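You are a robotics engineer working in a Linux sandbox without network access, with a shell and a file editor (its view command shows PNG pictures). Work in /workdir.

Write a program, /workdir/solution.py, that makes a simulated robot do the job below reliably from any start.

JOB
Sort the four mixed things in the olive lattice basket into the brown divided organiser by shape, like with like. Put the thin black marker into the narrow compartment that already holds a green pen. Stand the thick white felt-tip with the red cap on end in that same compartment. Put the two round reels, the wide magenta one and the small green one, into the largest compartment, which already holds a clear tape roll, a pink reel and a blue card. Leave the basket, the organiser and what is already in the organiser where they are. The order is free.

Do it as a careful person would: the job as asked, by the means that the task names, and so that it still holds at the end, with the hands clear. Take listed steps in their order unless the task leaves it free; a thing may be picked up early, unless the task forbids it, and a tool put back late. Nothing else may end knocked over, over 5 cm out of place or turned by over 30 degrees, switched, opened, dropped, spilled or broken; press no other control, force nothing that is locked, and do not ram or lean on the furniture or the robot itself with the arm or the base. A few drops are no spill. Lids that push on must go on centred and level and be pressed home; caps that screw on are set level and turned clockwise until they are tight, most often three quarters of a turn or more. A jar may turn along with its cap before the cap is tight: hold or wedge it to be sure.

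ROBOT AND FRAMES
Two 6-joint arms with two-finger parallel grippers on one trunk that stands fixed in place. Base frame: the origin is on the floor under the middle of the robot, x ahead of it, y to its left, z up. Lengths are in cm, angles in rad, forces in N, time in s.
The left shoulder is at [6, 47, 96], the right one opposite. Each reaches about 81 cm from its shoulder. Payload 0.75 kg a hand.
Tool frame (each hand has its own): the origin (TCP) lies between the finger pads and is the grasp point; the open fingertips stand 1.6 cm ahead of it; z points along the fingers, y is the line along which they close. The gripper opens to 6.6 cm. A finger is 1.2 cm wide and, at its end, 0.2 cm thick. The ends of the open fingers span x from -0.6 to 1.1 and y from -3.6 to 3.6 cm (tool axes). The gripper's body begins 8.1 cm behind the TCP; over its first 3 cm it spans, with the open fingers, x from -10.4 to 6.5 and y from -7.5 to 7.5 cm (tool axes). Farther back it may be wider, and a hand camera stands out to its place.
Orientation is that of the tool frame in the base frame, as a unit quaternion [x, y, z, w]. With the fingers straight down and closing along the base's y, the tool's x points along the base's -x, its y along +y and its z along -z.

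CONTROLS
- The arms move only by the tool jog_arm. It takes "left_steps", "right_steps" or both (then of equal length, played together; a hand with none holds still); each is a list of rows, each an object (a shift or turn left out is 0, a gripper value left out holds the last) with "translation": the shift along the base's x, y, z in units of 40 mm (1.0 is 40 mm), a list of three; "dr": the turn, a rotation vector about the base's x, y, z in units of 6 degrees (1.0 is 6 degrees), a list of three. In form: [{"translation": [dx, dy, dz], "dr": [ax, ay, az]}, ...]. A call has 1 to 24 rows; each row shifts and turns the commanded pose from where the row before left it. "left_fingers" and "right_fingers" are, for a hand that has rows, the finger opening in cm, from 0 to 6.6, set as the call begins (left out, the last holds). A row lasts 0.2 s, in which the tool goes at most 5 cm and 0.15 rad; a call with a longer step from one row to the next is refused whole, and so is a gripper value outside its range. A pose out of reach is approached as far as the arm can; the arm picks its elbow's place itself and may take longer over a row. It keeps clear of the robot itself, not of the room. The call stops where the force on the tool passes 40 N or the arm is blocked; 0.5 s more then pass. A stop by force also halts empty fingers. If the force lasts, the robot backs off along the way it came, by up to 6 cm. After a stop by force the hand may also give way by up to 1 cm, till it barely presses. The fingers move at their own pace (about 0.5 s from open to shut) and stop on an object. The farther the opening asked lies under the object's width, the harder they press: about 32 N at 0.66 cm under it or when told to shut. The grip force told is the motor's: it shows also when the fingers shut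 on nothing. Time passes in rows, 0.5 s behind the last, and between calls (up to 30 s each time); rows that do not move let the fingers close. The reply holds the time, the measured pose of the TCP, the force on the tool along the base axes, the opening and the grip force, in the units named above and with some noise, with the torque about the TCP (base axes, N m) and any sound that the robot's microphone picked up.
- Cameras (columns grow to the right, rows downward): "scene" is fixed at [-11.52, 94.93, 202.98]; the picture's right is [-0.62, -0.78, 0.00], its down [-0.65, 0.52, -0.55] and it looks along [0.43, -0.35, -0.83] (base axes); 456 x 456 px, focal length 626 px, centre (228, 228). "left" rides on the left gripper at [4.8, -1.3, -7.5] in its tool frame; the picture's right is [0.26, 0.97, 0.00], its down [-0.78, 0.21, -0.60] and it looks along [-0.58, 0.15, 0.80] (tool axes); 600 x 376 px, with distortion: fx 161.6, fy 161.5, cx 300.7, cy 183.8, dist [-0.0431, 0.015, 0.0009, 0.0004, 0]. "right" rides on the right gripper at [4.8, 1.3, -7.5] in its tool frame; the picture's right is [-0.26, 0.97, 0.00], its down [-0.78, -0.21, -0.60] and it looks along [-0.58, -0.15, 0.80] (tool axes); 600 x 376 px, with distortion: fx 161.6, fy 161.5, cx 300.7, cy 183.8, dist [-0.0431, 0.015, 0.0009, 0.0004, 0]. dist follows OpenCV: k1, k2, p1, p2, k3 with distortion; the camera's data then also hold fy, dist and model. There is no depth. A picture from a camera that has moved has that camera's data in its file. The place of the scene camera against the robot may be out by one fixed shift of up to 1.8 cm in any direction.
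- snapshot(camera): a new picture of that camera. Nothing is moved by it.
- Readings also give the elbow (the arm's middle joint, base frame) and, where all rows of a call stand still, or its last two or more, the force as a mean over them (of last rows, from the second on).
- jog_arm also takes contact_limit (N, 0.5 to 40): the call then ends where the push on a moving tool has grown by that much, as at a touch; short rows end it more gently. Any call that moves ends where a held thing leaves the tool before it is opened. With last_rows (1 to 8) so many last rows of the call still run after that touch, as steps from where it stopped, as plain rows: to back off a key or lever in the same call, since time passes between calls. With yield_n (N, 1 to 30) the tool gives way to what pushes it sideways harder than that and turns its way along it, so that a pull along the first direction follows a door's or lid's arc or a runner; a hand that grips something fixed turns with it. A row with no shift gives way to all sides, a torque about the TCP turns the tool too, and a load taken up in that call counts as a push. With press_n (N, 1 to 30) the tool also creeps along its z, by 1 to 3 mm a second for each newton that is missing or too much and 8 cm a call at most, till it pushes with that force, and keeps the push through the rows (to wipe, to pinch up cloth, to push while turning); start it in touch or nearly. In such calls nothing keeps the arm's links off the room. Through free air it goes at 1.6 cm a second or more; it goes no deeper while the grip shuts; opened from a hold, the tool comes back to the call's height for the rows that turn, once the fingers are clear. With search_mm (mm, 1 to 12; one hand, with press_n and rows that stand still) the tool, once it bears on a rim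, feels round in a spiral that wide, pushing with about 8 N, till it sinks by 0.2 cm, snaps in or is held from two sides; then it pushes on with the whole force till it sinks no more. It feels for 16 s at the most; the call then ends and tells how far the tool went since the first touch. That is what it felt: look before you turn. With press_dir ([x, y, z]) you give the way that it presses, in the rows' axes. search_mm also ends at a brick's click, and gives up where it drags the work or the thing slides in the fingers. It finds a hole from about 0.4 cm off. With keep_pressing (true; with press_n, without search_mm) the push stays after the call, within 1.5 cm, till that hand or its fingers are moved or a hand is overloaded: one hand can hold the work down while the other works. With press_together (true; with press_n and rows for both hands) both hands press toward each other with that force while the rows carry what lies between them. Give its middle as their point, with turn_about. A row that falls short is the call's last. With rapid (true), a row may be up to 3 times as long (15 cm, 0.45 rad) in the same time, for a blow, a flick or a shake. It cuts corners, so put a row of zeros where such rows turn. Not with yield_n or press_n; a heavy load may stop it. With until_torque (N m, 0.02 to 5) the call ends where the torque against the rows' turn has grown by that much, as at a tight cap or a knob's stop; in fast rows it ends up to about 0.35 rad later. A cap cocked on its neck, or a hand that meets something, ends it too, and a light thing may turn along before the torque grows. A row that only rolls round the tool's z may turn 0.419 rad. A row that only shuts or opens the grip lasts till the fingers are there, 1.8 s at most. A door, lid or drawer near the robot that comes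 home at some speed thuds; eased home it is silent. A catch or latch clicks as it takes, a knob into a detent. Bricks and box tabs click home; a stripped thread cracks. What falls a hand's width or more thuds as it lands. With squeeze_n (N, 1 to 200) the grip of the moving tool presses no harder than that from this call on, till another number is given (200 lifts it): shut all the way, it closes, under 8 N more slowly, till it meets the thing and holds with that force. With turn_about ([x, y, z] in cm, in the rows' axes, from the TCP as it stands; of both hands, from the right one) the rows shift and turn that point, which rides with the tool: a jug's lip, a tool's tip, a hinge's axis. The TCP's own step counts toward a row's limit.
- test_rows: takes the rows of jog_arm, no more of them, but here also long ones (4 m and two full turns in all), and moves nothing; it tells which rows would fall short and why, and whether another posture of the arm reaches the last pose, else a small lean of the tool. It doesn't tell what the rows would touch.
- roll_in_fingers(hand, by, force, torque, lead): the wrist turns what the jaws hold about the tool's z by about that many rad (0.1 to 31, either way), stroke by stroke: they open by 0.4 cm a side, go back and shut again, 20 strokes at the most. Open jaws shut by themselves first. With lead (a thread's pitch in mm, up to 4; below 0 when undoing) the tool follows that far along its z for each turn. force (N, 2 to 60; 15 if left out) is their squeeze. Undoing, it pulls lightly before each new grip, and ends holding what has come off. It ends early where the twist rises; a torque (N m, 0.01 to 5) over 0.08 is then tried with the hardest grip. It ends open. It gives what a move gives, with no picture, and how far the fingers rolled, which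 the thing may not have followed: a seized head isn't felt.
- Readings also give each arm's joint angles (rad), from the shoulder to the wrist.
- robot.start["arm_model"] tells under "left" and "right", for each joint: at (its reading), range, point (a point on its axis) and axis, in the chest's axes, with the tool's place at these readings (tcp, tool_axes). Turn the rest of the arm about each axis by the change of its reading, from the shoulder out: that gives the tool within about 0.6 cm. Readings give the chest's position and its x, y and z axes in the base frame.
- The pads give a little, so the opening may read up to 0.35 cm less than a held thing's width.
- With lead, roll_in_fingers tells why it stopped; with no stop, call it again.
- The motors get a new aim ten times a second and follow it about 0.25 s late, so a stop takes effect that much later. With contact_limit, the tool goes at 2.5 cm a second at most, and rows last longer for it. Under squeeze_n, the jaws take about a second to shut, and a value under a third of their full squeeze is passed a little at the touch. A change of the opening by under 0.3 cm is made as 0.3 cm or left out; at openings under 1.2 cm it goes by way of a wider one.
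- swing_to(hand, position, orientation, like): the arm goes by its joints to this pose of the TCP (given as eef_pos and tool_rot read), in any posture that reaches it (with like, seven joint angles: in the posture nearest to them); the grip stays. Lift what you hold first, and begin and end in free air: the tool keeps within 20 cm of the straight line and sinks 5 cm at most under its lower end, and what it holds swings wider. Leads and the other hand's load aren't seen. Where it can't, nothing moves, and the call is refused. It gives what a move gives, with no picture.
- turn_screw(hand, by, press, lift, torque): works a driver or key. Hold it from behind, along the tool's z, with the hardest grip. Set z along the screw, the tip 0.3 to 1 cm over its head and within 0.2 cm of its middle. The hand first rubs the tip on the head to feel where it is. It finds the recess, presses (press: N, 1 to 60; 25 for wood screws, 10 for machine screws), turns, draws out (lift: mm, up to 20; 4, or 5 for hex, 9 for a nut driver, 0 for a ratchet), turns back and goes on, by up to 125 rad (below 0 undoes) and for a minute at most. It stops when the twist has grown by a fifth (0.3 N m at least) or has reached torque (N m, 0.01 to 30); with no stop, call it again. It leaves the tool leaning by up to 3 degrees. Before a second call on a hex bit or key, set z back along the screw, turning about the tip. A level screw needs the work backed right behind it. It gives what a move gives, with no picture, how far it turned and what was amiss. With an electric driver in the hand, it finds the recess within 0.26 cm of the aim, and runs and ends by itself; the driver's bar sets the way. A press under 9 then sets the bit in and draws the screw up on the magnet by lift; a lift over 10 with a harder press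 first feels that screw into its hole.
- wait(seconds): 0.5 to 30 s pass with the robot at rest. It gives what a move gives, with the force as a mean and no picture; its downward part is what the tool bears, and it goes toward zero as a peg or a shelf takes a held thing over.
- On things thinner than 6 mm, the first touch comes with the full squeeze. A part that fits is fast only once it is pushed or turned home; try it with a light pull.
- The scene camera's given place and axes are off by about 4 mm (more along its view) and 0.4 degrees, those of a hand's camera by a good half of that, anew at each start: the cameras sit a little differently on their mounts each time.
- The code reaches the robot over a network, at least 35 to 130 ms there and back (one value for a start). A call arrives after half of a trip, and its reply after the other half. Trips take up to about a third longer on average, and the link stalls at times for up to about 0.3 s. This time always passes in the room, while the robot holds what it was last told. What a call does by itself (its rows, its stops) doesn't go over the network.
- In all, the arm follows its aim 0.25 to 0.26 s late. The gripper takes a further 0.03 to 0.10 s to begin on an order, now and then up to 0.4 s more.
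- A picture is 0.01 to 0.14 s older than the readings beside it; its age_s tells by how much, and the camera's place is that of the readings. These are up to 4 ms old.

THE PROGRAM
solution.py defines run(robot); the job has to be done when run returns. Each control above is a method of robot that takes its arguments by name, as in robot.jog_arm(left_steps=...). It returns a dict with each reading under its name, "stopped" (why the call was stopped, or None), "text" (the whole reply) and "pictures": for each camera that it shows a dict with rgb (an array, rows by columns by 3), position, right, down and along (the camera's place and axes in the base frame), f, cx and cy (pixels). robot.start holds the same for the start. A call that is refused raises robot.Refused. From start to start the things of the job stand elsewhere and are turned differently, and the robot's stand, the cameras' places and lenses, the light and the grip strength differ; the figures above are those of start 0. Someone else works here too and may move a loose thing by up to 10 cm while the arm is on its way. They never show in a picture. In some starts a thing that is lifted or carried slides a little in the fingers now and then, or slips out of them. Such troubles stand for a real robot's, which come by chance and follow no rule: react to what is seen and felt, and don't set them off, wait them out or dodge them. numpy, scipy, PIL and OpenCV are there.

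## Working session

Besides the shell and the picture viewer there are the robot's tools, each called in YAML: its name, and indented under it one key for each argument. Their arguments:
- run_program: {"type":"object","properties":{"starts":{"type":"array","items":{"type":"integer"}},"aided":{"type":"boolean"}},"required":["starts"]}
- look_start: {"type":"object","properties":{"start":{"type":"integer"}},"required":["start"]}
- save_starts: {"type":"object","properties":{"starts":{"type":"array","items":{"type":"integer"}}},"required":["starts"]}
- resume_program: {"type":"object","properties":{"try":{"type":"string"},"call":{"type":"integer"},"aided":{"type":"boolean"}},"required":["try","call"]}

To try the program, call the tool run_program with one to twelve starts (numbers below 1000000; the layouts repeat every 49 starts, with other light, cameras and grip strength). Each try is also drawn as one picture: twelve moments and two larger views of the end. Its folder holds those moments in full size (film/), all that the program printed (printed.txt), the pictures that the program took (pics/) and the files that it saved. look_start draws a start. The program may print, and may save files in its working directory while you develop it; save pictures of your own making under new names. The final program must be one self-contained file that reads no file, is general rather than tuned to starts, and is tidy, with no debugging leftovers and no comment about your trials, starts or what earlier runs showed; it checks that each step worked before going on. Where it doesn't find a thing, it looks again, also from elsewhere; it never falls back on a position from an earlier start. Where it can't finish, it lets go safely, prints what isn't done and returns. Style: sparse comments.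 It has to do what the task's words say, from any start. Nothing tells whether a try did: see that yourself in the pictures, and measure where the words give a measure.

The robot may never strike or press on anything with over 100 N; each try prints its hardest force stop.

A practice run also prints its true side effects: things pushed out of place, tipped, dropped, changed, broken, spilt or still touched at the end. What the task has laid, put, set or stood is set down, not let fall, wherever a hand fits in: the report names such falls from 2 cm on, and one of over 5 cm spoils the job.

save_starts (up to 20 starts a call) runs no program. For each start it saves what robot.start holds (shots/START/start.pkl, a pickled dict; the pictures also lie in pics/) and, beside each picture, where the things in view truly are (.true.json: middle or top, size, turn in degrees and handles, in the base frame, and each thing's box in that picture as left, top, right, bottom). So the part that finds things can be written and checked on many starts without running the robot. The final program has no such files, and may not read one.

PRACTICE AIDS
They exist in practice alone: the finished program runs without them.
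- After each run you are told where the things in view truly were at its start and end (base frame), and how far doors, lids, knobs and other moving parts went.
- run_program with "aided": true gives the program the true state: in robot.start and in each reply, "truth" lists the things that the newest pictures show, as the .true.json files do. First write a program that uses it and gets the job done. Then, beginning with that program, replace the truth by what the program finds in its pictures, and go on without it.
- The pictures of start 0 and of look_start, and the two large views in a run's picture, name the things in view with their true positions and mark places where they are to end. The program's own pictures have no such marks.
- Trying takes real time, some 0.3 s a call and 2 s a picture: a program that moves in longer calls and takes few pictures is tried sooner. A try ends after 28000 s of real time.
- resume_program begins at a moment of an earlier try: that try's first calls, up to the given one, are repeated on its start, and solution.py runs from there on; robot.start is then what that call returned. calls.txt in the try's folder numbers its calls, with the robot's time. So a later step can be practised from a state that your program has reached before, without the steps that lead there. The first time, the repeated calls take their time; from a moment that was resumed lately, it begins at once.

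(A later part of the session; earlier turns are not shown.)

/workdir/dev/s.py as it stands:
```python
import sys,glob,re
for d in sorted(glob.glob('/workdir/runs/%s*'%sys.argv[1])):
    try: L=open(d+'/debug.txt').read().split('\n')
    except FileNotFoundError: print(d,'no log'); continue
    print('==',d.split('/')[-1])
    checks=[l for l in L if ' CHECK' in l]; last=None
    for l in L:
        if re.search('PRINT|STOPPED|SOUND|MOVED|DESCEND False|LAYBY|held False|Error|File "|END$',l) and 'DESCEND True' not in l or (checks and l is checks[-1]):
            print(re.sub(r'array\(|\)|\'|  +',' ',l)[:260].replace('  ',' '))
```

```bash
cd /workdir && python dev/s.py 025 2>&1 | head -300
```

```text
== 025_start15
 312 c188 MOVED olive lattice basket [-0.4 0.3 0. ]
 378 c228 CHECK [( magenta , ( [-1.1, -0.8, 0.8] , yaw , 149.0, tilt , 0 , ( green , ( [-1.32, -0.83, 2.6 ] , yaw , -122.0, tilt , 0 , ( red , ( [-10.76, -3.02, 6.8 ] , yaw , -99.0, tilt , 96 , ( black , ( [-10.65, -0.43, 3.8 ] , yaw , -93.0, tilt ,
 384 c229 END
== 025_start16
 132 c68 PRINT Note: the green reel seems to have been moved.
 299 c175 MOVED green pen [-0.1 0.2 0. ]
 325 c190 MOVED olive lattice basket [-0.3 0.5 0. ]
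 379 c223 CHECK [( magenta , ( [-2.05, -0.81, 0.8 ] , yaw , -162.0, tilt , 0 , ( green , ( [-2.15, -0.46, 2.6 ] , yaw , -121.0, tilt , 0 , ( red , ( [-10.95, -2.96, 6.8 ] , yaw , -97.0, tilt , 79 , ( black , ( [-10.78, -0.49, 3.8 ] , yaw , -97.0, ti
 385 c224 END
== 025_start17
 60 c25 MOVED olive lattice basket [ 0.3 -0.9 0. ]
 126 c74 PRINT Note: the green reel seems to have been moved.
 234 c146 DESCEND False
 254 c164 DESCEND False
 336 c224 MOVED olive lattice basket [-0.6 -0.4 0. ]
 371 c247 DESCEND False
 419 c286 CHECK [( magenta , ( [-1.74, -0.77, 0.8 ] , yaw , -107.0, tilt , 0 , ( green , ( [-2.49, -0.56, 2.6 ] , yaw , 176.0, tilt , 0 , ( red , ( [-11.29, -3.17, 6.8 ] , yaw , -96.0, tilt , 78 , ( black , ( [-10.15, -0.8 , 3.7 ] , yaw , -42.0, til
 425 c287 END
== 025_start18
 52 c22 MOVED olive lattice basket [-0.2 -0.1 0. ]
 88 c51 DESCEND False
 120 c80 DESCEND False
 147 c104 DESCEND False
 182 c136 DESCEND False
 474 c337 MOVED organiser big compartment [-0.3 0. 0. ]
 474 c337 MOVED pink ribbon [-0.2 -0.1 0. ]
 474 c337 MOVED blue card sheet [0.6 0.1 0. ]
 474 c337 CHECK [( magenta , ( [-1.9 , -0.85, 0.8 ] , yaw , -117.0, tilt , 0 , ( green , ( [-1.82, -0.97, 2.6 ] , yaw , -91.0, tilt , 0 , ( red , ( [-10.42, -3.27, 6.7 ] , yaw , -60.0, tilt , 77 , ( black , ( [-9.84, -0.33, 3.6 ] , yaw , -44.0, tilt
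 480 c338 END
== 025_start19
 278 c164 MOVED olive lattice basket [-0.2 -0.4 0. ]
 329 c200 MOVED organiser big compartment [-0.2 0. 0. ]
 329 c200 MOVED pink ribbon [-0.3 -0.1 0. ]
 329 c200 MOVED blue card sheet [-0.3 0. 0. ]
 329 c200 CHECK [( magenta , ( [-1.39, -0.5 , 0.8 ] , yaw , 62.0, tilt , 0 , ( green , ( [-0.98, -0.19, 2.6 ] , yaw , -16.0, tilt , 0 , ( red , ( [-10.67, -3.04, 6.8 ] , yaw , -92.0, tilt , 99 , ( black , ( [-9.71, 0.13, 3.8 ] , yaw , -22.0, tilt , 
 336 c201 END
== 025_start22
 63 c24 MOVED olive lattice basket [-0.3 -0.2 0. ]
 363 c213 CHECK [( magenta , ( [-2.72, -0.68, 0.8 ] , yaw , -153.0, tilt , 0 , ( green , ( [-2.8 , -0.39, 2.6 ] , yaw , 59.0, tilt , 0 , ( red , ( [-11.05, -3.17, 6.8 ] , yaw , -99.0, tilt , 94 , ( black , ( [-10.81, 1.06, 3.9 ] , yaw , 120.0, tilt 
 369 c214 END
== 025_start229
 95 c48 DESCEND False
 369 c219 MOVED green pen [-0.1 -0.5 -0.2]
 369 c219 LAYBY 3.7 [28.09 7. 78.15] 53.4s
 419 c233 MOVED olive lattice basket [-0.5 -0.1 0. ]
 419 c233 LAYBY 2.1 [28.17 7. 78.16] 33.6s
 551 c293 CHECK [( magenta , ( [-2.71, -0.75, 0.8 ] , yaw , -153.0, tilt , 0 , ( green , ( [-2.6 , 0.25, 2.6 ] , yaw , -153.0, tilt , 0 , ( red , ( [-11.16, -3.21, 6.8 ] , yaw , -106.0, tilt , 99 , ( black , ( [-10.12, -0.92, 3.2 ] , yaw , 99.0, til
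 560 c295 END
== 025_start24
 331 c201 MOVED olive lattice basket [0.1 0.2 0. ]
 404 c248 CHECK [( magenta , ( [-2.82, -0.8 , 0.8 ] , yaw , -159.0, tilt , 0 , ( green , ( [-2.45, -0.55, 2.6 ] , yaw , 60.0, tilt , 0 , ( red , ( [-11.35, -3.31, 6.7 ] , yaw , -102.0, tilt , 84 , ( black , ( [-9.76, -0.26, 3.7 ] , yaw , -39.0, tilt
 411 c249 END
== 025_start26
 213 c141 MOVED olive lattice basket [0.6 0.4 0. ]
 342 c230 CHECK [( magenta , ( [-0.99, -0.48, 0.8 ] , yaw , -1.0, tilt , 0 , ( green , ( [-0.77, -0.93, 2.6 ] , yaw , 40.0, tilt , 0 , ( red , ( [-11.12, -3.2 , 6.7 ] , yaw , -102.0, tilt , 81 , ( black , ( [-11.1 , -0.74, 3.8 ] , yaw , 83.0, tilt ,
 349 c231 END
== 025_start27
 55 c22 MOVED olive lattice basket [-0.2 0. 0. ]
 211 c126 held False 0.40 [ 0.40/0.05 , 0.54/0.51 ] was [-0.56 0. 1.75] [ 0.87 0. -0.5 ] now [-0.56 0. 1.75] [ 0.87 0. -0.5 ] w 1.56 err [ 0.08 -0.06 0.13] tilt 79.6/96
 216 c131 held False 0.43 [ 0.43/0.05 , 0.58/0.54 ] was [-0.56 0. 1.75] [ 0.87 0. -0.5 ] now [-0.56 0. 1.75] [ 0.87 0. -0.5 ] w 1.56 err [ 0.19 -0.19 0.07] tilt 79.4/96
 221 c136 held False 0.45 [ 0.45/0.06 , 0.59/0.56 ] was [-0.56 0. 1.75] [ 0.87 0. -0.5 ] now [-0.56 0. 1.75] [ 0.87 0. -0.5 ] w 1.56 err [ 0.08 -0.13 0. ] tilt 79.2/97
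 278 c173 MOVED olive lattice basket [-0.5 0.5 0. ]
 319 c203 CHECK [( magenta , ( [-1.12, -0.58, 0.8 ] , yaw , -120.0, tilt , 0 , ( green , ( [-0.76, -0.32, 2.6 ] , yaw , 44.0, tilt , 0 , ( red , ( [-10.86, -3.04, 6.8 ] , yaw , -98.0, tilt , 97 , ( black , ( [-9.98, 1.66, 2.7 ] , yaw , -68.0, tilt ,
 325 c204 END
== 025_start29
 323 c198 CHECK [( magenta , ( [-2.92, -0.68, 0.8 ] , yaw , -157.0, tilt , 0 , ( green , ( [-2.69, -0.09, 2.6 ] , yaw , 61.0, tilt , 0 , ( red , ( [-10.74, -3. , 6.8 ] , yaw , -98.0, tilt , 96 , ( black , ( [-10.56, 1.42, 2.6 ] , yaw , -81.0, tilt ,
 329 c199 END
== 025_start30
 127 c67 PRINT Note: the green reel seems to have been moved.
 288 c172 MOVED green pen [-0.2 0. 0. ]
 315 c189 MOVED olive lattice basket [-0.3 0.4 0. ]
 364 c221 CHECK [( magenta , ( [-2.54, -0.73, 0.8 ] , yaw , -152.0, tilt , 0 , ( green , ( [-2.23, -0.24, 2.6 ] , yaw , -119.0, tilt , 0 , ( red , ( [-10.93, -2.99, 6.8 ] , yaw , -99.0, tilt , 97 , ( black , ( [-11.18, -0.31, 3.7 ] , yaw , -107.0, t
 369 c222 END
```

```bash
cd /workdir && ls runs | tail -5; ls runs/025* | head -30; cat dev/s.py; wc -l src/*.py
```

```text
025_start24
025_start26
025_start27
025_start29
025_start30
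runs/025_start15:
calls.txt
debug.txt
film
film.png
forces.txt
pics
printed.txt
solution.py
state_c106.pkl
state_c114.pkl
state_c117.pkl
state_c135.pkl
state_c168.pkl
state_c170.pkl
state_c174.pkl
state_c188.pkl
state_c21.pkl
state_c221.pkl
state_c224.pkl
state_c51.pkl
state_c61.pkl
state_c64.pkl
state_c79.pkl
state_c9.pkl
v001.jpg
v002.jpg
v003.jpg
v004.jpg
v005.jpg
import sys,glob,re
for d in sorted(glob.glob('/workdir/runs/%s*'%sys.argv[1])):
    try: L=open(d+'/debug.txt').read().split('\n')
    except FileNotFoundError: print(d,'no log'); continue
    print('==',d.split('/')[-1])
    checks=[l for l in L if ' CHECK' in l]; last=None
    for l in L:
        if re.search('PRINT|STOPPED|SOUND|MOVED|DESCEND False|LAYBY|held False|Error|File "|END$',l) and 'DESCEND True' not in l or (checks and l is checks[-1]):
            print(re.sub(r'array\(|\)|\'|  +',' ',l)[:260].replace('  ',' '))
  138 src/a_base.py
  132 src/b_shapes.py
  176 src/c_view.py
  249 src/d_items.py
   49 src/e_kin.py
   72 src/f_belief.py
  124 src/g_search.py
  194 src/h_arm.py
  202 src/i_room.py
  231 src/j_plan.py
  339 src/k_job.py
 1906 total
```

```bash
cd /workdir && cat src/a_base.py src/b_shapes.py src/c_view.py
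```

```text
import copy
import functools
import itertools
import operator
from collections import namedtuple

import cv2
import numpy as np
from scipy.spatial.transform import Rotation

UP = np.array([0.0, 0.0, 1.0])
TABLE = 76.0
TRUNK = ((-20, -55, 70), (16, 55, 82))
first = operator.itemgetter(0)


# ---------------------------------------------------------------- geometry

def unit(v):
    v = np.asarray(v, float)
    return v / np.maximum(np.linalg.norm(v, axis=-1, keepdims=True), 1e-9)


def rot(v):
    return cv2.Rodrigues(np.asarray(v, float))[0]


def rotvec(r):
    return Rotation.from_matrix(r).as_rotvec()


def pose(p=(0, 0, 0), r=None):
    t = np.eye(4)
    t[:3, 3] = p
    if r is not None:
        t[:3, :3] = r
    return t


def flat_pose(x, y, yaw, z=TABLE):
    return pose((x, y, z), rot(yaw * UP))


def inv(t):
    return pose(-t[:3, :3].T @ t[:3, 3], t[:3, :3].T)


def apply(t, pts):
    return np.asarray(pts, float) @ t[:3, :3].T + t[:3, 3]


def shifted(t, d):
    return pose(t[:3, 3] + d, t[:3, :3])


def nudged(t, d):
    """t shifted by d[:3] and turned about its own origin by d[3:], in the outer axes."""
    return pose(t[:3, 3] + d[:3], rot(d[3:]) @ t[:3, :3])


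def gap(a, b):
    """The d with nudged(a, d) == b."""
    return np.r_[b[:3, 3] - a[:3, 3], rotvec(b[:3, :3] @ a[:3, :3].T)]


def apart(a, b):
    return np.linalg.norm(gap(a, b) * (1, 1, 1, 5, 5, 5))


def axes(x, z):
    z = unit(z)
    x = unit(x - z * np.dot(x, z))
    return np.c_[x, np.cross(z, x), z]


def heading(a):
    return np.array([np.cos(a), np.sin(a), 0.0])


def line(a, b, step):
    a, b = np.asarray(a, float), np.asarray(b, float)
    n = max(1, int(round(np.linalg.norm(b - a) / step)))
    return a + (np.arange(n)[:, None] + 0.5) / n * (b - a)


def ring(radius, z, n=48):
    a = np.arange(n) * 2 * np.pi / n
    return np.c_[radius * np.cos(a), radius * np.sin(a), np.full(n, z)]


def at_height(poly, z):
    return np.c_[poly, np.full(len(poly), z)]


def on_level(grid, z):
    return np.dstack([grid, np.full(grid.shape[:2], z)])


def corners(lo, hi):
    return np.array(list(itertools.product(*zip(lo, hi))), float)


def sides(poly):
    return zip(poly, np.roll(poly, -1, axis=0))


def both(a, b):
    """Signed distance to the common part of two shapes that meet at a right angle."""
    return np.hypot(np.maximum(a, 0), np.maximum(b, 0)) + np.minimum(np.maximum(a, b), 0)


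def span(x, lo, hi):
    return np.maximum(lo - x, x - hi)


def polygon_gap(p, poly):
    """Signed distance to a convex anticlockwise polygon."""
    d = [(p[..., :2] - a) @ unit([b[1] - a[1], a[0] - b[0]]) for a, b in sides(np.asarray(poly, float))]
    return np.max(d, axis=0)


def box_gap(p, lo, hi):
    d = span(p, np.array(lo), np.array(hi))
    return both(both(d[..., 0], d[..., 1]), d[..., 2])


def rod_gap(p, a, b, radius):
    a, b = np.asarray(a, float), np.asarray(b, float)
    s = np.clip((p - a) @ (b - a) / np.dot(b - a, b - a), 0, 1)
    return np.linalg.norm(p - a - s[..., None] * (b - a), axis=-1) - radius


def drum_gap(p, middle, axis, radius, length):
    h = (p - middle) @ axis
    r = np.linalg.norm(p - middle - h[..., None] * axis, axis=-1)
    return both(r - radius, np.abs(h) - length / 2)


# ---------------------------------------------------------------- the gripper's shape (tool frame)

TIP = np.array([0.32, 0.0, 1.6])
# Sections of a finger: distance behind the tip, x from, x to, inner and outer y beyond half the opening.
FINGER = np.array([[0.0, -0.16, 0.80, 0.00, 0.22],
                   [2.5, -1.02, 1.32, 0.22, 1.27],
                   [4.6, -1.74, 1.80, 0.41, 2.10],
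                   [5.3, -1.98, 2.25, 0.48, 2.35],
                   [5.8, -2.15, 2.55, 0.52, 2.50],
                   [6.3, -2.35, 2.60, 0.56, 2.58],
                   [6.9, -2.45, 2.50, 0.62, 2.60],
                   [7.3, -2.00, 2.20, 0.65, 2.60],
                   [9.2, -2.00, 2.20, 0.70, 2.60]])
# Rail, motor, wrist, camera, camera stalk, bracket and the block on it.
BODY = [((-2.3, -7.6, -10.3), (2.3, 7.6, -7.5)), ((-3.4, -3.0, -14.0), (3.4, 3.0, -8.8)),
        ((-3.0, -3.8, -23.0), (3.0, 3.8, -14.0)), ((4.0, -2.5, -9.4), (6.5, 2.5, -7.1)),
        ((2.3, -1.8, -9.4), (4.0, 1.8, -8.2)), ((-6.0, -2.0, -13.6), (-3.4, 2.0, -11.2)),
        ((-10.5, -2.4, -14.2), (-6.0, 2.4, -10.0))]


def finger_sections(width, side):
    return np.array([[(x, side * (width / 2 + y), TIP[2] - d) for x, y in ((x0, y0), (x1, y0), (x1, y1), (x0, y1))]
                     for d, x0, x1, y0, y1 in FINGER])


@functools.lru_cache(maxsize=64)
def finger_points(width, step=0.45):
    pts = []
    for side in (1, -1):
        sections = finger_sections(width, side)
        for lo, hi in zip(sections, sections[1:]):
            coarse = step * (1 if lo[0, 2] > -3.5 else 2)
            for s in np.linspace(0, 1, int(np.ceil((lo[0, 2] - hi[0, 2]) / coarse)), endpoint=False):
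                loop = lo + s * (hi - lo)
                pts += [loop] + [line(a, b, 2 * coarse) for a, b in sides(loop) if np.linalg.norm(b - a) > 1]
    return np.concatenate(pts)


def body_points(step=1.3):
    pts = []
    for lo, hi in BODY:
        p = np.array(list(itertools.product(*[np.linspace(a, b, 1 + int(np.ceil((b - a) / step)))
                                              for a, b in zip(lo, hi)])))
        pts.append(p[box_gap(p, lo, hi) > -1e-6])
    return np.concatenate(pts)


BODY_POINTS = body_points()


def fingertip_edges(width):
    edges = Edges()
    for side in (1, -1):
        tip, back = finger_sections(width, side)[:2]
        for a, b in ((tip[0], tip[1]), (back[0], tip[0]), (tip[2], back[2])):
            a, b = (b, a) if side > 0 else (a, b)
            edges.add_line(a + 0.08 * (b - a), b + 0.08 * (a - b), DARK, 0.14)
    return edges


def blot(view, points, margin=3):
    """Takes the outline of a convex set of points (camera frame) out of the picture's free part."""
    points = points[points[:, 2] > 0.2]
    if len(points) > 2:
        hull = cv2.convexHull(np.int32(np.round(view.pixels(points))))
        cv2.fillConvexPoly(view.free, hull, 0)
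        cv2.polylines(view.free, [hull], True, 0, 2 * margin)


def blot_fingers(view, width, mount):
    for side in (1, -1):
        sections = finger_sections(width, side)
        for lo, hi in zip(sections, sections[1:]):
            outline = np.concatenate([line(a, b, 0.2) for loop in (lo, hi) for a, b in sides(loop)] + [lo, hi])
            blot(view, apply(inv(mount), outline))
    view.free[-36:] = 0


# ---------------------------------------------------------------- the organiser
# Its frame lies on the table under the middle of the largest compartment, x away from the pen slot.

RIM, FLOOR = 6.6, 0.6
OUTER = np.array([(-13.3, -5.1), (9.05, -5.82), (9.1, 11.52), (-12.16, 13.03)])
SLOT = np.array([(-12.16, -3.8), (-8.44, -3.99), (-8.0, 4.68), (-11.61, 4.84)])
LARGE = np.array([(-7.27, -4.01), (6.97, -4.5), (7.01, 3.87), (-6.88, 4.65)])
STICK_BINS = (np.array([(-10.45, 7.27), (-0.09, 6.71), (0.11, 10.8), (-9.8, 11.37)]),
              np.array([(0.51, 6.63), (7.91, 6.19), (7.91, 10.23), (0.71, 10.64)]))
RIBBON = np.array([(-10.43, 3.72), (-2.37, -4.86), (-1.83, -4.41), (-9.9, 4.22)])
CARD = np.array([(-6.99, 2.65, 0.6), (-1.99, 2.22, 0.6), (-1.72, 4.96, 9.18), (-6.71, 5.11, 9.28)])
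GREEN_PEN = ((-9.17, 2.03, 1.15), (-9.5, -4.27, 7.45), 0.4)
TAPE = (np.array([3.03, -0.18, 4.6]), unit([1, 0, 0]), 4.05, 2.2)
STICKS = (((5.5, 6.2, 5.5), (9.2, 10.2, 8.7)), ((-3.2, 6.6, 5.5), (1.2, 10.6, 7.9)),
          ((-10.4, 7.0, 5.5), (-8.8, 10.4, 7.2)), ((-7.8, 10.4, 5.5), (-4.6, 11.9, 8.3)))


def walls_gap(p):
    hollow = np.min([polygon_gap(p, c) for c in (SLOT, LARGE) + STICK_BINS], axis=0)
    return both(np.maximum(polygon_gap(p, OUTER), -hollow), p[..., 2] - RIM)


def ribbon_gap(p):
    return both(polygon_gap(p, RIBBON), span(p[..., 2], RIM - 0.05, RIM + 0.35))


def contents_gap(p):
    frame = pose(CARD.mean(axis=0), axes(CARD[1] - CARD[0], np.cross(CARD[1] - CARD[0], CARD[3] - CARD[0])))
    card = box_gap(apply(inv(frame), p), (-2.55, -4.55, -0.1), (2.55, 4.55, 0.1))
    return np.min([card, drum_gap(p, *TAPE), rod_gap(p, *GREEN_PEN)] + [box_gap(p, *b) for b in STICKS], axis=0)


def organiser_gap(p):
    return np.min([walls_gap(p), ribbon_gap(p), contents_gap(p)], axis=0)


def add_prism_outline(edges, poly, low, high, eye, colour):
    faces = [np.cross(np.r_[b - a, 0], UP) @ (eye - np.r_[a, 0]) > 0 for a, b in sides(poly)]
    for i, (a, b) in enumerate(sides(poly)):
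        z = low if faces[i] else high
        a, b = a + 0.8 * unit(b - a), b + 0.8 * unit(a - b)
        edges.add_line(np.r_[a, z], np.r_[b, z], colour, 0.5)


def organiser_edges(eye):
    edges = Edges()
    for hollow in (SLOT, LARGE) + STICK_BINS:
        edges.add_loop(at_height(hollow, RIM)[::-1], BRIGHT)
    edges.keep(ribbon_gap(edges.p) > 0.25)
    edges.add_loop(at_height(RIBBON, RIM + 0.03), PINK, 0.3)
    add_prism_outline(edges, OUTER, 0.2, RIM - 0.2, eye, BROWN)
    return edges.keep(unhidden(edges.p, eye, lambda p: contents_gap(p) - 0.2, start=0.0))


# ---------------------------------------------------------------- pictures and edge fitting

# Colour directions (RGB) in which a surface stands out from what lies beside it.
BRIGHT = np.array([0.33, 0.33, 0.33])
DARK = -BRIGHT
BROWN = np.array([1.0, 0.0, -1.0])
OLIVE = np.array([0.1, 0.2, -0.9])
PINK = np.array([0.7, -1.0, 0.7])
MAGENTA = np.array([0.5, -0.6, 0.6])
GREEN = np.array([-1.0, 0.9, 0.0])
RED = np.array([0.9, -0.9, 0.0])
WHITE = np.array([0.0, 0.1, 0.7])


def sample(img, uv, border=0):
    flat = np.asarray(uv, np.float32).reshape(-1, 2)
    padded = np.pad(flat, ((0, 256 - len(flat) % 256), (0, 0))).reshape(-1, 256, 2)
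    out = cv2.remap(img, padded, None, cv2.INTER_LINEAR, borderValue=[border] * 4)
    return out.reshape((-1,) + img.shape[2:])[:len(flat)].reshape(uv.shape[:-1] + img.shape[2:])


class View:
    """A picture with its lens, its place and its colour slopes."""

    def __init__(self, pic):
        self.rgb = np.asarray(pic["rgb"], np.float32)
        self.f = np.array([pic["f"], pic.get("fy", pic["f"])])
        self.centre = np.array([pic["cx"], pic["cy"]])
        self.dist = np.array(pic.get("dist", np.zeros(5)), float)
        self.given_place = pose(pic["position"], axes(np.array(pic["right"]), pic["along"]))
        self.owner = self.joints = None
        self.free = np.ones(self.rgb.shape[:2], np.float32)
        soft = cv2.GaussianBlur(self.rgb, (0, 0), 0.7)
        level = cv2.GaussianBlur(self.rgb, (0, 0), 4) + 25
        self.slope = [cv2.Sobel(soft, cv2.CV_32F, dx, 1 - dx) / (8 * level) for dx in (1, 0)]

    def attach(self, owner):
        """From now on the camera's place follows what is known of its owner."""
        self.owner, self.joints = owner, owner.joints

    @property
    def place(self):
        return self.owner.camera(self.joints) if self.owner else self.given_place

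    def hide(self, hulls, margin=2):
        for hull in hulls:
            blot(self, apply(inv(self.place), hull), margin)

    def without(self, hulls, margin=1):
        view = copy.copy(self)
        view.free = self.free.copy()
        view.hide(hulls, margin)
        return view

    def pixels(self, p):
        """Pixels of points given in the camera's own frame; far outside for those out of sight."""
        z = np.maximum(p[..., 2], 1e-3)
        x, y = p[..., 0] / z, p[..., 1] / z
        k1, k2, p1, p2, k3 = self.dist
        r = np.minimum(x * x + y * y, 7)
        g = 1 + r * (k1 + r * (k2 + r * k3))
        xy = np.stack([x * g + 2 * p1 * x * y + p2 * (r + 2 * x * x),
                       y * g + 2 * p2 * x * y + p1 * (r + 2 * y * y)], -1)
        return np.clip(self.centre + self.f * xy, -5000, 5000)

    def project(self, p):
        return self.pixels(apply(inv(self.place), p))

    def sees(self, p):
        return sample(self.free, self.project(p)) > 0.99


class Edges:
    """Points on a model's edges. Seen from the camera, the coloured side lies left of the tangent."""

    def __init__(self):
        self.p, self.t, self.colour = np.zeros((3, 0, 3))

    def add(self, p, t, colour):
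        self.p = np.r_[self.p, p]
        self.t = np.r_[self.t, np.broadcast_to(unit(t), p.shape)]
        self.colour = np.r_[self.colour, np.broadcast_to(colour, p.shape)]

    def add_facing(self, p, t, inward, eye, colour):
        left = np.sum(np.cross(eye - p, t) * inward, axis=1, keepdims=True)
        self.add(p, np.where(left > 0, 1, -1) * t, colour)

    def add_line(self, a, b, colour, step=0.4):
        self.add(line(a, b, step), np.subtract(b, a), colour)

    def add_loop(self, poly, colour, step=0.4):
        for a, b in sides(poly):
            self.add_line(a, b, colour, step)

    def keep(self, mask):
        self.p, self.t, self.colour = self.p[mask], self.t[mask], self.colour[mask]
        return self


def unhidden(p, eye, gap_of, reach=12.0, start=0.6, depth=0.08):
    """Which points have a line of sight to the eye past the solid with signed distance gap_of."""
    way = eye - p
    s = np.minimum(np.arange(start, reach, 0.3)[None], np.linalg.norm(way, axis=1)[:, None])
    return gap_of(p[:, None] + s[..., None] * unit(way)[:, None]).min(axis=1, initial=9) > -depth


def edge_profiles(view, edges, to_camera, offsets):
    uv = view.pixels(apply(to_camera, edges.p))
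    t = unit(view.pixels(apply(to_camera, edges.p + 0.05 * edges.t)) - uv)
    normal = np.c_[t[:, 1], -t[:, 0]]
    spots = uv[:, None] + offsets[None, :, None] * normal[:, None]
    slope = sum(sample(g, spots) * normal[:, None, i:i + 1] for i, g in enumerate(view.slope))
    strength = np.einsum("nkc,nc->nk", slope, edges.colour) * (sample(view.free, spots) > 0.5)
    return uv, normal, strength


def settle(view, edges, placing, sigma, d, reaches, roughness):
    """Draws the model's edges onto the picture's; placing(d) takes the model to the camera's frame."""
    info = np.diag(sigma ** -2.0)
    rows = np.arange(len(edges.p))
    for reach in reaches:
        step = max(0.5, reach / 8)
        offsets = np.arange(-2 * reach - step, 2 * reach + step + 1e-6, step)
        uv, normal, s = edge_profiles(view, edges, placing(d), offsets)
        mid = s[:, 1:-1]
        worth = np.where((mid >= s[:, :-2]) & (mid > s[:, 2:]), np.minimum(mid, 0.1 + 0.3 * mid), 0)
        k = np.argmax(worth * np.exp(-0.5 * (offsets[1:-1] / reach) ** 2), axis=1) + 1
        a, b, c = s[rows, k - 1], s[rows, k], s[rows, k + 1]
        miss = offsets[k] + step * np.clip(0.5 * (a - c) / np.minimum(a - 2 * b + c, -1e-6), -1, 1)
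        trust = np.clip((worth[rows, k - 1] - 0.015) / 0.06, 0, 1)
        jac = np.stack([np.sum((view.pixels(apply(placing(d + 1e-3 * e), edges.p)) - uv) * normal, 1) / 1e-3
                        for e in np.eye(len(d))], 1)
        scale = max(0.6 * roughness, 0.4 * reach)
        move = np.zeros(len(d))
        for width in (2.5 * scale, 1.5 * scale, scale):
            w = trust / (1 + ((miss - jac @ move) / width) ** 2) ** 2 / (2 * scale) ** 2
            info = jac.T @ (jac * w[:, None]) + np.diag(sigma ** -2.0)
            move = np.linalg.solve(info, jac.T @ (w * miss) - d / sigma ** 2)
        d = d + move
    return d, np.linalg.inv(info)


def edge_match(view, edges, to_camera):
    """The share of the model's edges that the picture bears out."""
    s = edge_profiles(view, edges, to_camera, np.array([-0.7, 0, 0.7]))[2].max(axis=1)
    return float(np.mean(np.clip(s / 0.08, 0, 1)))


def fit(view, edges_from, placing, sigma, tries=1, reach=4.0, roughness=1.0):
    """Best placing(d) within the spread sigma. Returns d, the match (0 to 1) and d's covariance."""
    sigma = np.asarray(sigma, float)

    def visible(d):
        edges = edges_from(inv(placing(d))[:3, 3])
        if len(edges.p):
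            edges.keep(sample(view.free, view.pixels(apply(placing(d), edges.p))) > 0.99)
        return edges

    def merit(edges, d):
        return edge_match(view, edges, placing(d)) - 0.004 * np.sum((d / sigma) ** 2)

    zero = np.zeros(len(sigma))
    edges = visible(zero)
    if len(edges.p) < 8:
        return zero, 0.0, np.diag(sigma ** 2)
    starts = [zero] + list(np.random.default_rng(0).normal(size=(tries - 1, len(sigma))) * sigma * 0.8)
    found = [settle(view, edges, placing, sigma, d, reach * np.array([1.5, 1, 0.7, 0.5, 0.4]), 1)[0] for d in starts]
    results = []
    for d in sorted(found, key=lambda d: -merit(edges, d))[:3]:
        edges = visible(d)
        if len(edges.p) >= 8:
            d, cov = settle(view, edges, placing, sigma, d, roughness * np.array([2, 1.5, 1.5, 1, 1]), roughness)
            results.append((merit(edges, d), d, edge_match(view, edges, placing(d)), cov))
    return max(results, key=lambda r: r[0])[1:] if results else (zero, 0.0, np.diag(sigma ** 2))
```

```bash
cd /workdir && cat src/d_items.py src/e_kin.py src/f_belief.py
```

```text
# ---------------------------------------------------------------- the items of the job

# A way to take a thing: the tool's pose, the opening before and after, and how much it is to be avoided.
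Grip = namedtuple("Grip", "tool opening width cost")


def pinch(point, x, z, depth):
    """The tool pose that has the point between the fingers, depth behind their tips."""
    return pose(point, axes(x, z)) @ pose(depth * UP - TIP)


class Item:
    """Something with a pose in the room, an outline (edges) and a signed distance (own_gap)."""
    pose = None
    roughness = 1.0
    dark = False

    def nudge(self, d):
        if self.pose is not None:
            self.pose = nudged(self.pose, d)

    def gap(self, p):
        return self.own_gap(apply(inv(self.pose), p))


class Container(Item):
    def covers(self, xy):
        return polygon_gap(apply(inv(self.pose), np.r_[xy[:2], TABLE]), self.outline) < 0

    def placed_hulls(self, solid=False):
        block = [np.r_[at_height(self.outline, 0), at_height(self.outline, self.height)]]
        return [apply(self.pose, hull) for hull in self.hulls() + (block if solid else [])]


class Organiser(Container):
    name = "organiser"
    outline, height, floor = OUTER, RIM, FLOOR
    edges = staticmethod(organiser_edges)
    CORNER, STEP = np.array([-16.0, -9.0, 0.0]), 0.15

    def __init__(self):
        x, y, self.heights = [np.arange(lo, hi, self.STEP) for lo, hi in zip(self.CORNER, (12, 16, 15))]
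        self.ground = np.stack(np.meshgrid(x, y, indexing="ij"), -1)
        self.field, self.ribbon_field = self.tabulate(organiser_gap), self.tabulate(ribbon_gap)

    def tabulate(self, gap_of):
        return np.stack([np.float32(gap_of(on_level(self.ground, z))) for z in self.heights], -1)

    def hulls(self):
        return [np.r_[at_height(OUTER, 0), at_height(OUTER, RIM)], CARD] + [corners(*box) for box in STICKS]

    def own_gap(self, p):
        cell = np.rint((p - self.CORNER) / self.STEP).astype(np.int32)
        inside = np.clip(cell, 0, np.array(self.field.shape) - 1)
        beyond = np.abs(cell - inside).max(axis=-1) * self.STEP
        return self.field[inside[..., 0], inside[..., 1], inside[..., 2]] + beyond


class Basket(Container):
    """Its frame lies on the table under its middle, y toward the wider end."""
    name = "basket"
    height, floor = 4.6, 0.3
    roughness = 3.0
    HALF = np.array([(5.2, -10.8), (6.3, -10.1), (6.8, -8.6), (8.95, 5.8), (8.85, 8.0), (7.9, 9.9), (6.1, 10.9)])
    outline = np.r_[HALF, HALF[::-1] * (-1, 1)]

    def hulls(self):
        return [np.r_[at_height(0.9 * np.array(side), self.floor), at_height(side, self.height)]
                for side in sides(self.outline)]

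    def own_gap(self, p):
        side = polygon_gap(p, self.outline) + 0.8 * np.clip(1 - p[..., 2] / self.height, 0, 1)
        return both(np.abs(side + 0.15) - 0.2, p[..., 2] - self.height)

    def edges(self, eye):
        edges = Edges()
        for a, b in sides(self.outline):
            out = unit([b[1] - a[1], a[0] - b[0], 0])
            if (out - UP / self.height) @ (eye - np.r_[a, self.height]) < 0:
                edges.add_line(np.r_[a, self.height - 0.3], np.r_[b, self.height - 0.3], OLIVE, 0.5)
            else:
                edges.add_line(np.r_[a, 0.1] - out, np.r_[b, 0.1] - out, OLIVE, 0.5)
        return edges


class Thing(Item):
    """A loose thing, round about its z axis. Its parts are drums: from z, to z, radius, colour."""
    hole = patch_at = 0.0
    clings = False
    stances = ()

    def __init__(self):
        self.length = self.parts[-1][1] - self.parts[0][0]
        self.radius = max(part[2] for part in self.parts)
        self.ends = np.array([UP, -UP]) * max(self.length / 2, self.radius)
        self.points = np.concatenate([ring(self.radius, z, int(8 + 8 * self.radius))
                                      for z in np.linspace(-0.5, 0.5, int(2 + self.length / 0.6)) * self.length])

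    def own_gap(self, p):
        r = np.hypot(p[..., 0], p[..., 1])
        return both(span(r, self.hole or -9, self.radius), np.abs(p[..., 2]) - self.length / 2)

    def edges(self, eye):
        edges = Edges()
        away = np.hypot(eye[0], eye[1])
        for low, high, radius, colour in self.parts:
            middle = UP * (low + high) / 2
            for z in (low, high):
                p = ring(radius, z, int(16 + 16 * radius))
                near = np.sum((p * (1, 1, 0)) * (eye - p), axis=1) > 0
                end = abs(z) > self.length / 2 - 0.1
                p = p[near != (end and (eye[2] - z) * (z - middle[2]) > 0)]
                if end or colour is RED:
                    edges.add_facing(p, np.cross(UP, p), (middle - p) * (1 if end else UP), eye, colour)
            if self.hole and abs(eye[2]) > 0.4 * away:
                p = ring(self.hole, np.sign(eye[2]) * self.length / 2, 28)
                edges.add_facing(p, np.cross(UP, p), p * (1, 1, 0), eye, colour)
            if not self.hole and away > 1.2 * radius:
                for turn in np.arccos(radius / away) * np.array([1, -1]):
                    out = radius * heading(np.arctan2(eye[1], eye[0]) + turn)
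                    edges.add_facing(line(out + UP * low, out + UP * high, 0.4), UP, -out, eye, colour)
        return edges


class Reel(Thing):
    compartment, window = LARGE, ((-4.6, -2.2), (0.8, 2.2))
    release = 0.7
    falls, fall_costs = (0, 1.5, 1.8, 2.2, 3.7, 4.4), (0, 0.15, 0.4, 2.5, 4, 25)

    def lying(self, xy, floor, along):
        return [pose((*xy, floor + self.length / 2))]

    def slanted(self, xy, floor, along):
        return [pose((*xy, floor + self.length))] + [pose((*xy, floor + self.radius), axes(UP, heading(a)))
                                                     for a in np.arange(6) * np.pi / 6]

    def level(self, hold):
        """The pose in which it lies at the origin with the hand above it."""
        return pose(self.rest * UP, axes(np.array([1.0, 0, 0]), -np.sign(hold[2, 2]) * UP))

    def settled(self, at, support):
        """Likely resting poses in the organiser after a release at that pose, each with its spread."""
        return [(pose((*at[:2, 3], support + self.rest)), 0.6 * FLAT), (shifted(at, -0.7 * UP), 0.6 * ANYHOW)]

    def lead(self, hold):
        return hold[:3, 3]

    def grips(self):
        middle, axis = self.pose[:3, 3], self.pose[:3, 2] * np.sign(self.pose[2, 2])
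        if axis[2] < 0.6:
            up = unit(UP - axis * axis[2])
            for way, lean in itertools.product((1, -1), (-0.5, -0.25, 0, 0.25, 0.5)):
                z = rot(lean * axis) @ -up
                tool = pinch(middle - z * self.radius, way * np.cross(axis, z), z, 1.5)
                yield Grip(tool, self.length + 1.4, self.length, 1 + abs(lean))
            return
        for turn, lean in itertools.product(np.radians(np.arange(0, 360, 15)), (0, -0.25, 0.25, -0.5, 0.5)):
            x, y, _ = axes(heading(turn), -axis).T
            z = rot(lean * y) @ -axis
            for aside, depth, opening, width, cost in self.pinches:
                tool = pinch(middle + axis * self.length / 2 + aside * y, x, z, depth - 0.2 * abs(lean))
                yield Grip(tool, opening, width, cost + 3 * lean ** 2)

    def attitudes(self, hold):
        """Tool orientations over the organiser, each with its cost."""
        tilts = [np.zeros(3)] + [t * heading(a) for t in (0.2, 0.4, 0.6) for a in np.arange(8) * np.pi / 4]
        for tilt, turn in itertools.product(tilts, np.radians(np.arange(0, 360, 15))):
            r = rot(tilt) @ axes(heading(turn), -UP)
            yield r, 0.5 * tilt @ tilt + 2 * min(1 - (r @ hold[:3, 2])[2] ** 2, 0.4)


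class MagentaReel(Reel):
    """Too wide for the compartment with fingers round it, so one finger goes into its hole."""
    name, tint, patch = "magenta reel", "magenta", (6.0, 6.0)
    parts, hole = [(-0.8, 0.8, 3.0, MAGENTA)], 1.1
    pinches, clings = [(1.9, 0.9, 3.05, 2.0, 0), (-1.9, 0.9, 3.05, 2.0, 0)], True
    rest, target, par = 0.8, ((-2.6, -0.9), 2.0), 4.0


class GreenReel(Reel):
    name, tint, patch = "green reel", "green", (3.2, 3.2)
    parts, hole = [(-1.0, 1.0, 1.6, GREEN)], 0.55
    pinches = [(0, 1.3, 4.6, 3.2, 0), (0, 1.3, 4.0, 3.2, 0.2)]
    rest, target, par = 1.0, ((-2.0, -0.3), 1.5), 1.0


class Pen(Thing):
    """Taken near one end by a leaning hand, and stood in the slot so that it tips away from the ribbon."""
    compartment, window = SLOT, ((-11.4, -2.2), (-9.6, 3.4))
    rest = 0.15

    def lying(self, xy, floor, along):
        return [pose((*xy, floor + self.radius), axes(UP, way * along)) @ pose(-self.patch_at * UP)
                for way in ((1, -1) if self.patch_at else (1,))]

    def slanted(self, xy, floor, along):
        return [shifted(at, UP) for at in self.lying(xy, floor, along)]

    def level(self, hold):
        return pose(self.radius * UP, axes(-UP, (1, 0, 0)) @ axes(hold[2, :3], UP).T)

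    def settled(self, at, support):
        return [(at, 0.4 * ANYHOW)]

    def top(self, hold):
        """The direction, in the tool frame, toward the end that is held."""
        return hold[:3, 2] * np.sign((TIP - hold[:3, 3]) @ hold[:3, 2])

    def lead(self, hold):
        return hold[:3, 3] - self.top(hold) * self.length / 2

    def grips(self):
        middle, axis = self.pose[:3, 3], self.pose[:3, 2]
        up = unit(UP - axis * axis[2])
        for (along, cost), lean, spare in itertools.product(self.pinches, np.radians([-25, 0, 15, 22, 30, 38, 46]),
                                                            (1.3, 0.9)):
            foot = -np.sign(along) * axis
            depth = (self.radius - self.tip_lift - 0.48 * abs(np.sin(lean))) / np.cos(lean)
            tool = pinch(middle + along * axis, -foot, foot * np.sin(lean) - up * np.cos(lean), depth)
            yield Grip(tool, 2 * self.radius + spare, 2 * self.radius, cost + 3 * (lean - 0.42) ** 2)

    def attitudes(self, hold):
        for (outward, lean, cost), turn in itertools.product(self.leans, np.radians(np.arange(0, 360, 10))):
            upright = axes(heading(turn), (-outward, -lean, 1))
            yield upright @ axes(np.array([0.0, 1.0, 0.0]), self.top(hold)).T, cost


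class FeltTip(Pen):
    name, tint, patch, patch_at = "white felt-tip", "red", (1.8, 4.8), 4.3
    parts = [(-6.72, -5.95, 0.85, RED), (-5.95, 1.8, 0.85, WHITE), (2.0, 6.68, 0.9, RED)]
    pinches, tip_lift = [(1.0, 0), (3.0, 1.0), (5.0, 2.5), (-1.5, 2.0), (-3.5, 2.0)], 0.45
    release, berth = 1.0, 0.4
    leans, target, par = [(0.03, 0.18, 0)], ((-10.9, -1.75), 0.2), 4.2
    falls, fall_costs = (0, 0.2, 1.0, 2.5), (0, 0.05, 4, 25)
    # In the slot it stands in the corner, or has slid to a slant.
    stances = [pose(middle, axes(heading(0), way * np.array(axis))) for way in (1, -1)
               for middle, axis in (((-11.2, -3.0, 7.3), (-0.03, -0.1, 1)), ((-11.0, -0.9, 5.4), (0, -0.79, 0.61)))]


class Marker(Pen):
    name, tint, patch = "black marker", "black", (1.1, 7.6)
    parts, dark = [(-3.8, 3.8, 0.53, DARK)], True
    pinches, tip_lift = [(2.7, 0), (-2.7, 0), (3.05, 0.8), (-3.05, 0.8), (0.5, 4)], 0.12
    release, berth = 0.7, 0.0
    leans = [(0.02, 0.2, 0), (0.02, 0.1, 0.3), (0.02, 0.35, 0.2), (0.15, 0.15, 0.3), (-0.15, 0.15, 0.4)]
    target, par = ((-10.9, 0.7), 0.7), 2.0
    falls, fall_costs = (0, 0.2, 1.1, 1.6), (0, 0.05, 2, 25)


# ---------------------------------------------------------------- the arms' kinematics
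# Joints: turn, shoulder, elbow, forearm roll, wrist bend, tool roll. The wrist always bends the same way.

UPPER_ARM, UPPER_ARM_SLANT, FOREARM, HAND = np.hypot(6, 30), np.arctan2(6, 30), 30.0, 20.0
LOWEST = np.array([-2.0, -1.81, 0.2, -3.05, 0.2, -3.05])
HIGHEST = np.array([2.0, 1.22, 2.75, 3.05, 2.0, 3.05])


def turn_z(a):
    c, s = np.cos(a), np.sin(a)
    return np.array([[c, -s, 0], [s, c, 0], [0, 0, 1]])


def turn_y(a):
    c, s = np.cos(a), np.sin(a)
    return np.array([[c, 0, s], [0, 1, 0], [-s, 0, c]])


def forward(shoulder, q):
    plane = turn_z(q[0])
    forearm = plane @ turn_y(q[1] + q[2])
    wrist = shoulder + UPPER_ARM * (plane @ turn_y(q[1] + UPPER_ARM_SLANT))[:, 2] + FOREARM * forearm[:, 2]
    tool = forearm @ turn_z(q[3]) @ turn_y(q[4]) @ turn_z(q[5])
    return pose(wrist + HAND * tool[:, 2], tool)


def backward(shoulder, tool):
    wrist = tool[:3, 3] - HAND * tool[:3, 2] - shoulder
    d = np.linalg.norm(wrist)
    turn, slope = np.arctan2(wrist[1], wrist[0]), np.arctan2(np.hypot(wrist[0], wrist[1]), wrist[2])
    upper = slope - np.arccos(np.clip((UPPER_ARM ** 2 + d * d - FOREARM ** 2) / (2 * UPPER_ARM * d), -1, 1))
    lower = slope + np.arccos(np.clip((FOREARM ** 2 + d * d - UPPER_ARM ** 2) / (2 * FOREARM * d), -1, 1))
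    m = (turn_z(turn) @ turn_y(lower)).T @ tool[:3, :3]
    return np.array([turn, upper - UPPER_ARM_SLANT, lower - upper + UPPER_ARM_SLANT, np.arctan2(m[1, 2], m[0, 2]),
                     np.arccos(np.clip(m[2, 2], -1, 1)), np.arctan2(m[2, 1], -m[2, 0])])


def reading_errors():
    """The covariance of the joints' reading errors: they turn the tool by degrees but shift it only by millimetres."""
    q, origin = np.array([0, 0.3, 1.4, 0, 1.44, 0]), np.zeros(3)
    shifts = np.stack([gap(forward(origin, q), forward(origin, q + 1e-4 * e))[:3] / 1e-4 for e in np.eye(6)], 1)
    return np.linalg.inv(np.diag(np.radians([2, 1.5, 2, 3.6, 2.4, 2.7]) ** -2) + shifts.T @ shifts / 0.55 ** 2)


def joint_room(q):
    """How far the joints are from their limits and from the stretched or straight-wristed arm."""
    return float(np.min(np.minimum(q - LOWEST - (0, 0, 0.2, 0, 0, 0), HIGHEST - q)))


# ---------------------------------------------------------------- what is known of the room

FLAT = np.array([1.0, 1.0, 0.03, 0.004, 0.004, 0.15])
ANYHOW = np.array([1.5, 1.5, 1.0, 0.3, 0.3, 0.3])
ANYWHERE = np.array([8.0, 8.0, 0, 0, 0, 0.8])
# An item's pose in a camera's frame, with the match and the curvature and slope of the picture's evidence there.
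Sighting = namedtuple("Sighting", "match place info pull")


class Belief:
    """A Kalman filter over the errors of the arms, of the scene camera and of the items' poses."""

    def __init__(self, members):
        self.slots = {member: np.arange(6 * i, 6 * i + 6) for i, member in enumerate(members)}
        self.cov = np.zeros((6 * len(members),) * 2)

    def loosen(self, sigma, *members):
        """Allows for one unknown change that all these members share."""
        for a, b in itertools.product(members, repeat=2):
            self.cov[self.slots[a], self.slots[b]] += np.square(sigma)

    def restart(self, member, cov):
        slot = self.slots[member]
        self.cov[slot] = self.cov[:, slot] = 0
        self.cov[np.ix_(slot, slot)] = cov

    def seen(self, view, item, errors=None):
        own, other = (errors[self.slots[m]] if errors is not None else np.zeros(6) for m in (view.owner, item))
        return inv(view.owner.camera(view.joints, own)) @ nudged(item.pose, other)

    def slopes(self, view, item):
        here, jac = self.seen(view, item), np.zeros((6, len(self.cov)))
        for i in np.r_[self.slots[view.owner], self.slots[item]]:
            jac[:, i] = gap(here, self.seen(view, item, 1e-4 * (np.arange(len(self.cov)) == i))) / 1e-4
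        return jac

    def sight(self, view, item, hidden_by, tries, share):
        """Fits the item's outline near where it is expected; None with under that share of it in sight."""
        def edges(eye):
            found = item.edges(eye)
            return found.keep(unhidden(apply(item.pose, found.p), apply(item.pose, eye), hidden_by))

        eye = apply(inv(item.pose), view.place[:3, 3])
        in_sight = view.sees(apply(item.pose, edges(eye).p))
        if in_sight.sum() < max(share * len(in_sight), min(0.25 * len(item.edges(eye).p), 30)):
            return None
        values, vectors = np.linalg.eigh(self.cov)
        root, jac = vectors * np.sqrt(np.maximum(values, 0)), self.slopes(view, item)
        modes = root @ np.linalg.svd(jac @ root, full_matrices=False)[2].T
        u, match, cov = fit(view, edges, lambda u: self.seen(view, item, modes @ u), np.ones(6), tries, 4, item.roughness)
        place, back = self.seen(view, item, modes @ u), np.linalg.inv(jac @ modes)
        # One side of a dark thing alone looks like any dark border.
        if item.dark and share and np.mean(sample(view.free, view.pixels(apply(place, line(*item.ends, 0.5))))) < 0.6:
            return None
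        return Sighting(match - 0.004 * u @ u, place, back.T @ (np.linalg.inv(cov) - np.eye(6)) @ back, back.T @ u)

    def expects(self, view, item, sighting):
        jac, miss = self.slopes(view, item), gap(self.seen(view, item), sighting.place)
        return miss @ np.linalg.solve(np.eye(6) + sighting.info @ jac @ self.cov @ jac.T, sighting.info @ miss) < 16

    def adopt(self, view, item, sighting):
        jac, errors = self.slopes(view, item), np.zeros(len(self.cov))
        gain = self.cov @ jac.T @ np.linalg.inv(np.eye(6) + sighting.info @ jac @ self.cov @ jac.T)
        for _ in range(3):
            miss = gap(self.seen(view, item, errors), sighting.place) + jac @ errors
            errors = gain @ (sighting.info @ miss + sighting.pull)
        for member, slot in self.slots.items():
            member.nudge(errors[slot])
        cov = self.cov - gain @ sighting.info @ jac @ self.cov
        self.cov = (cov + cov.T) / 2
```

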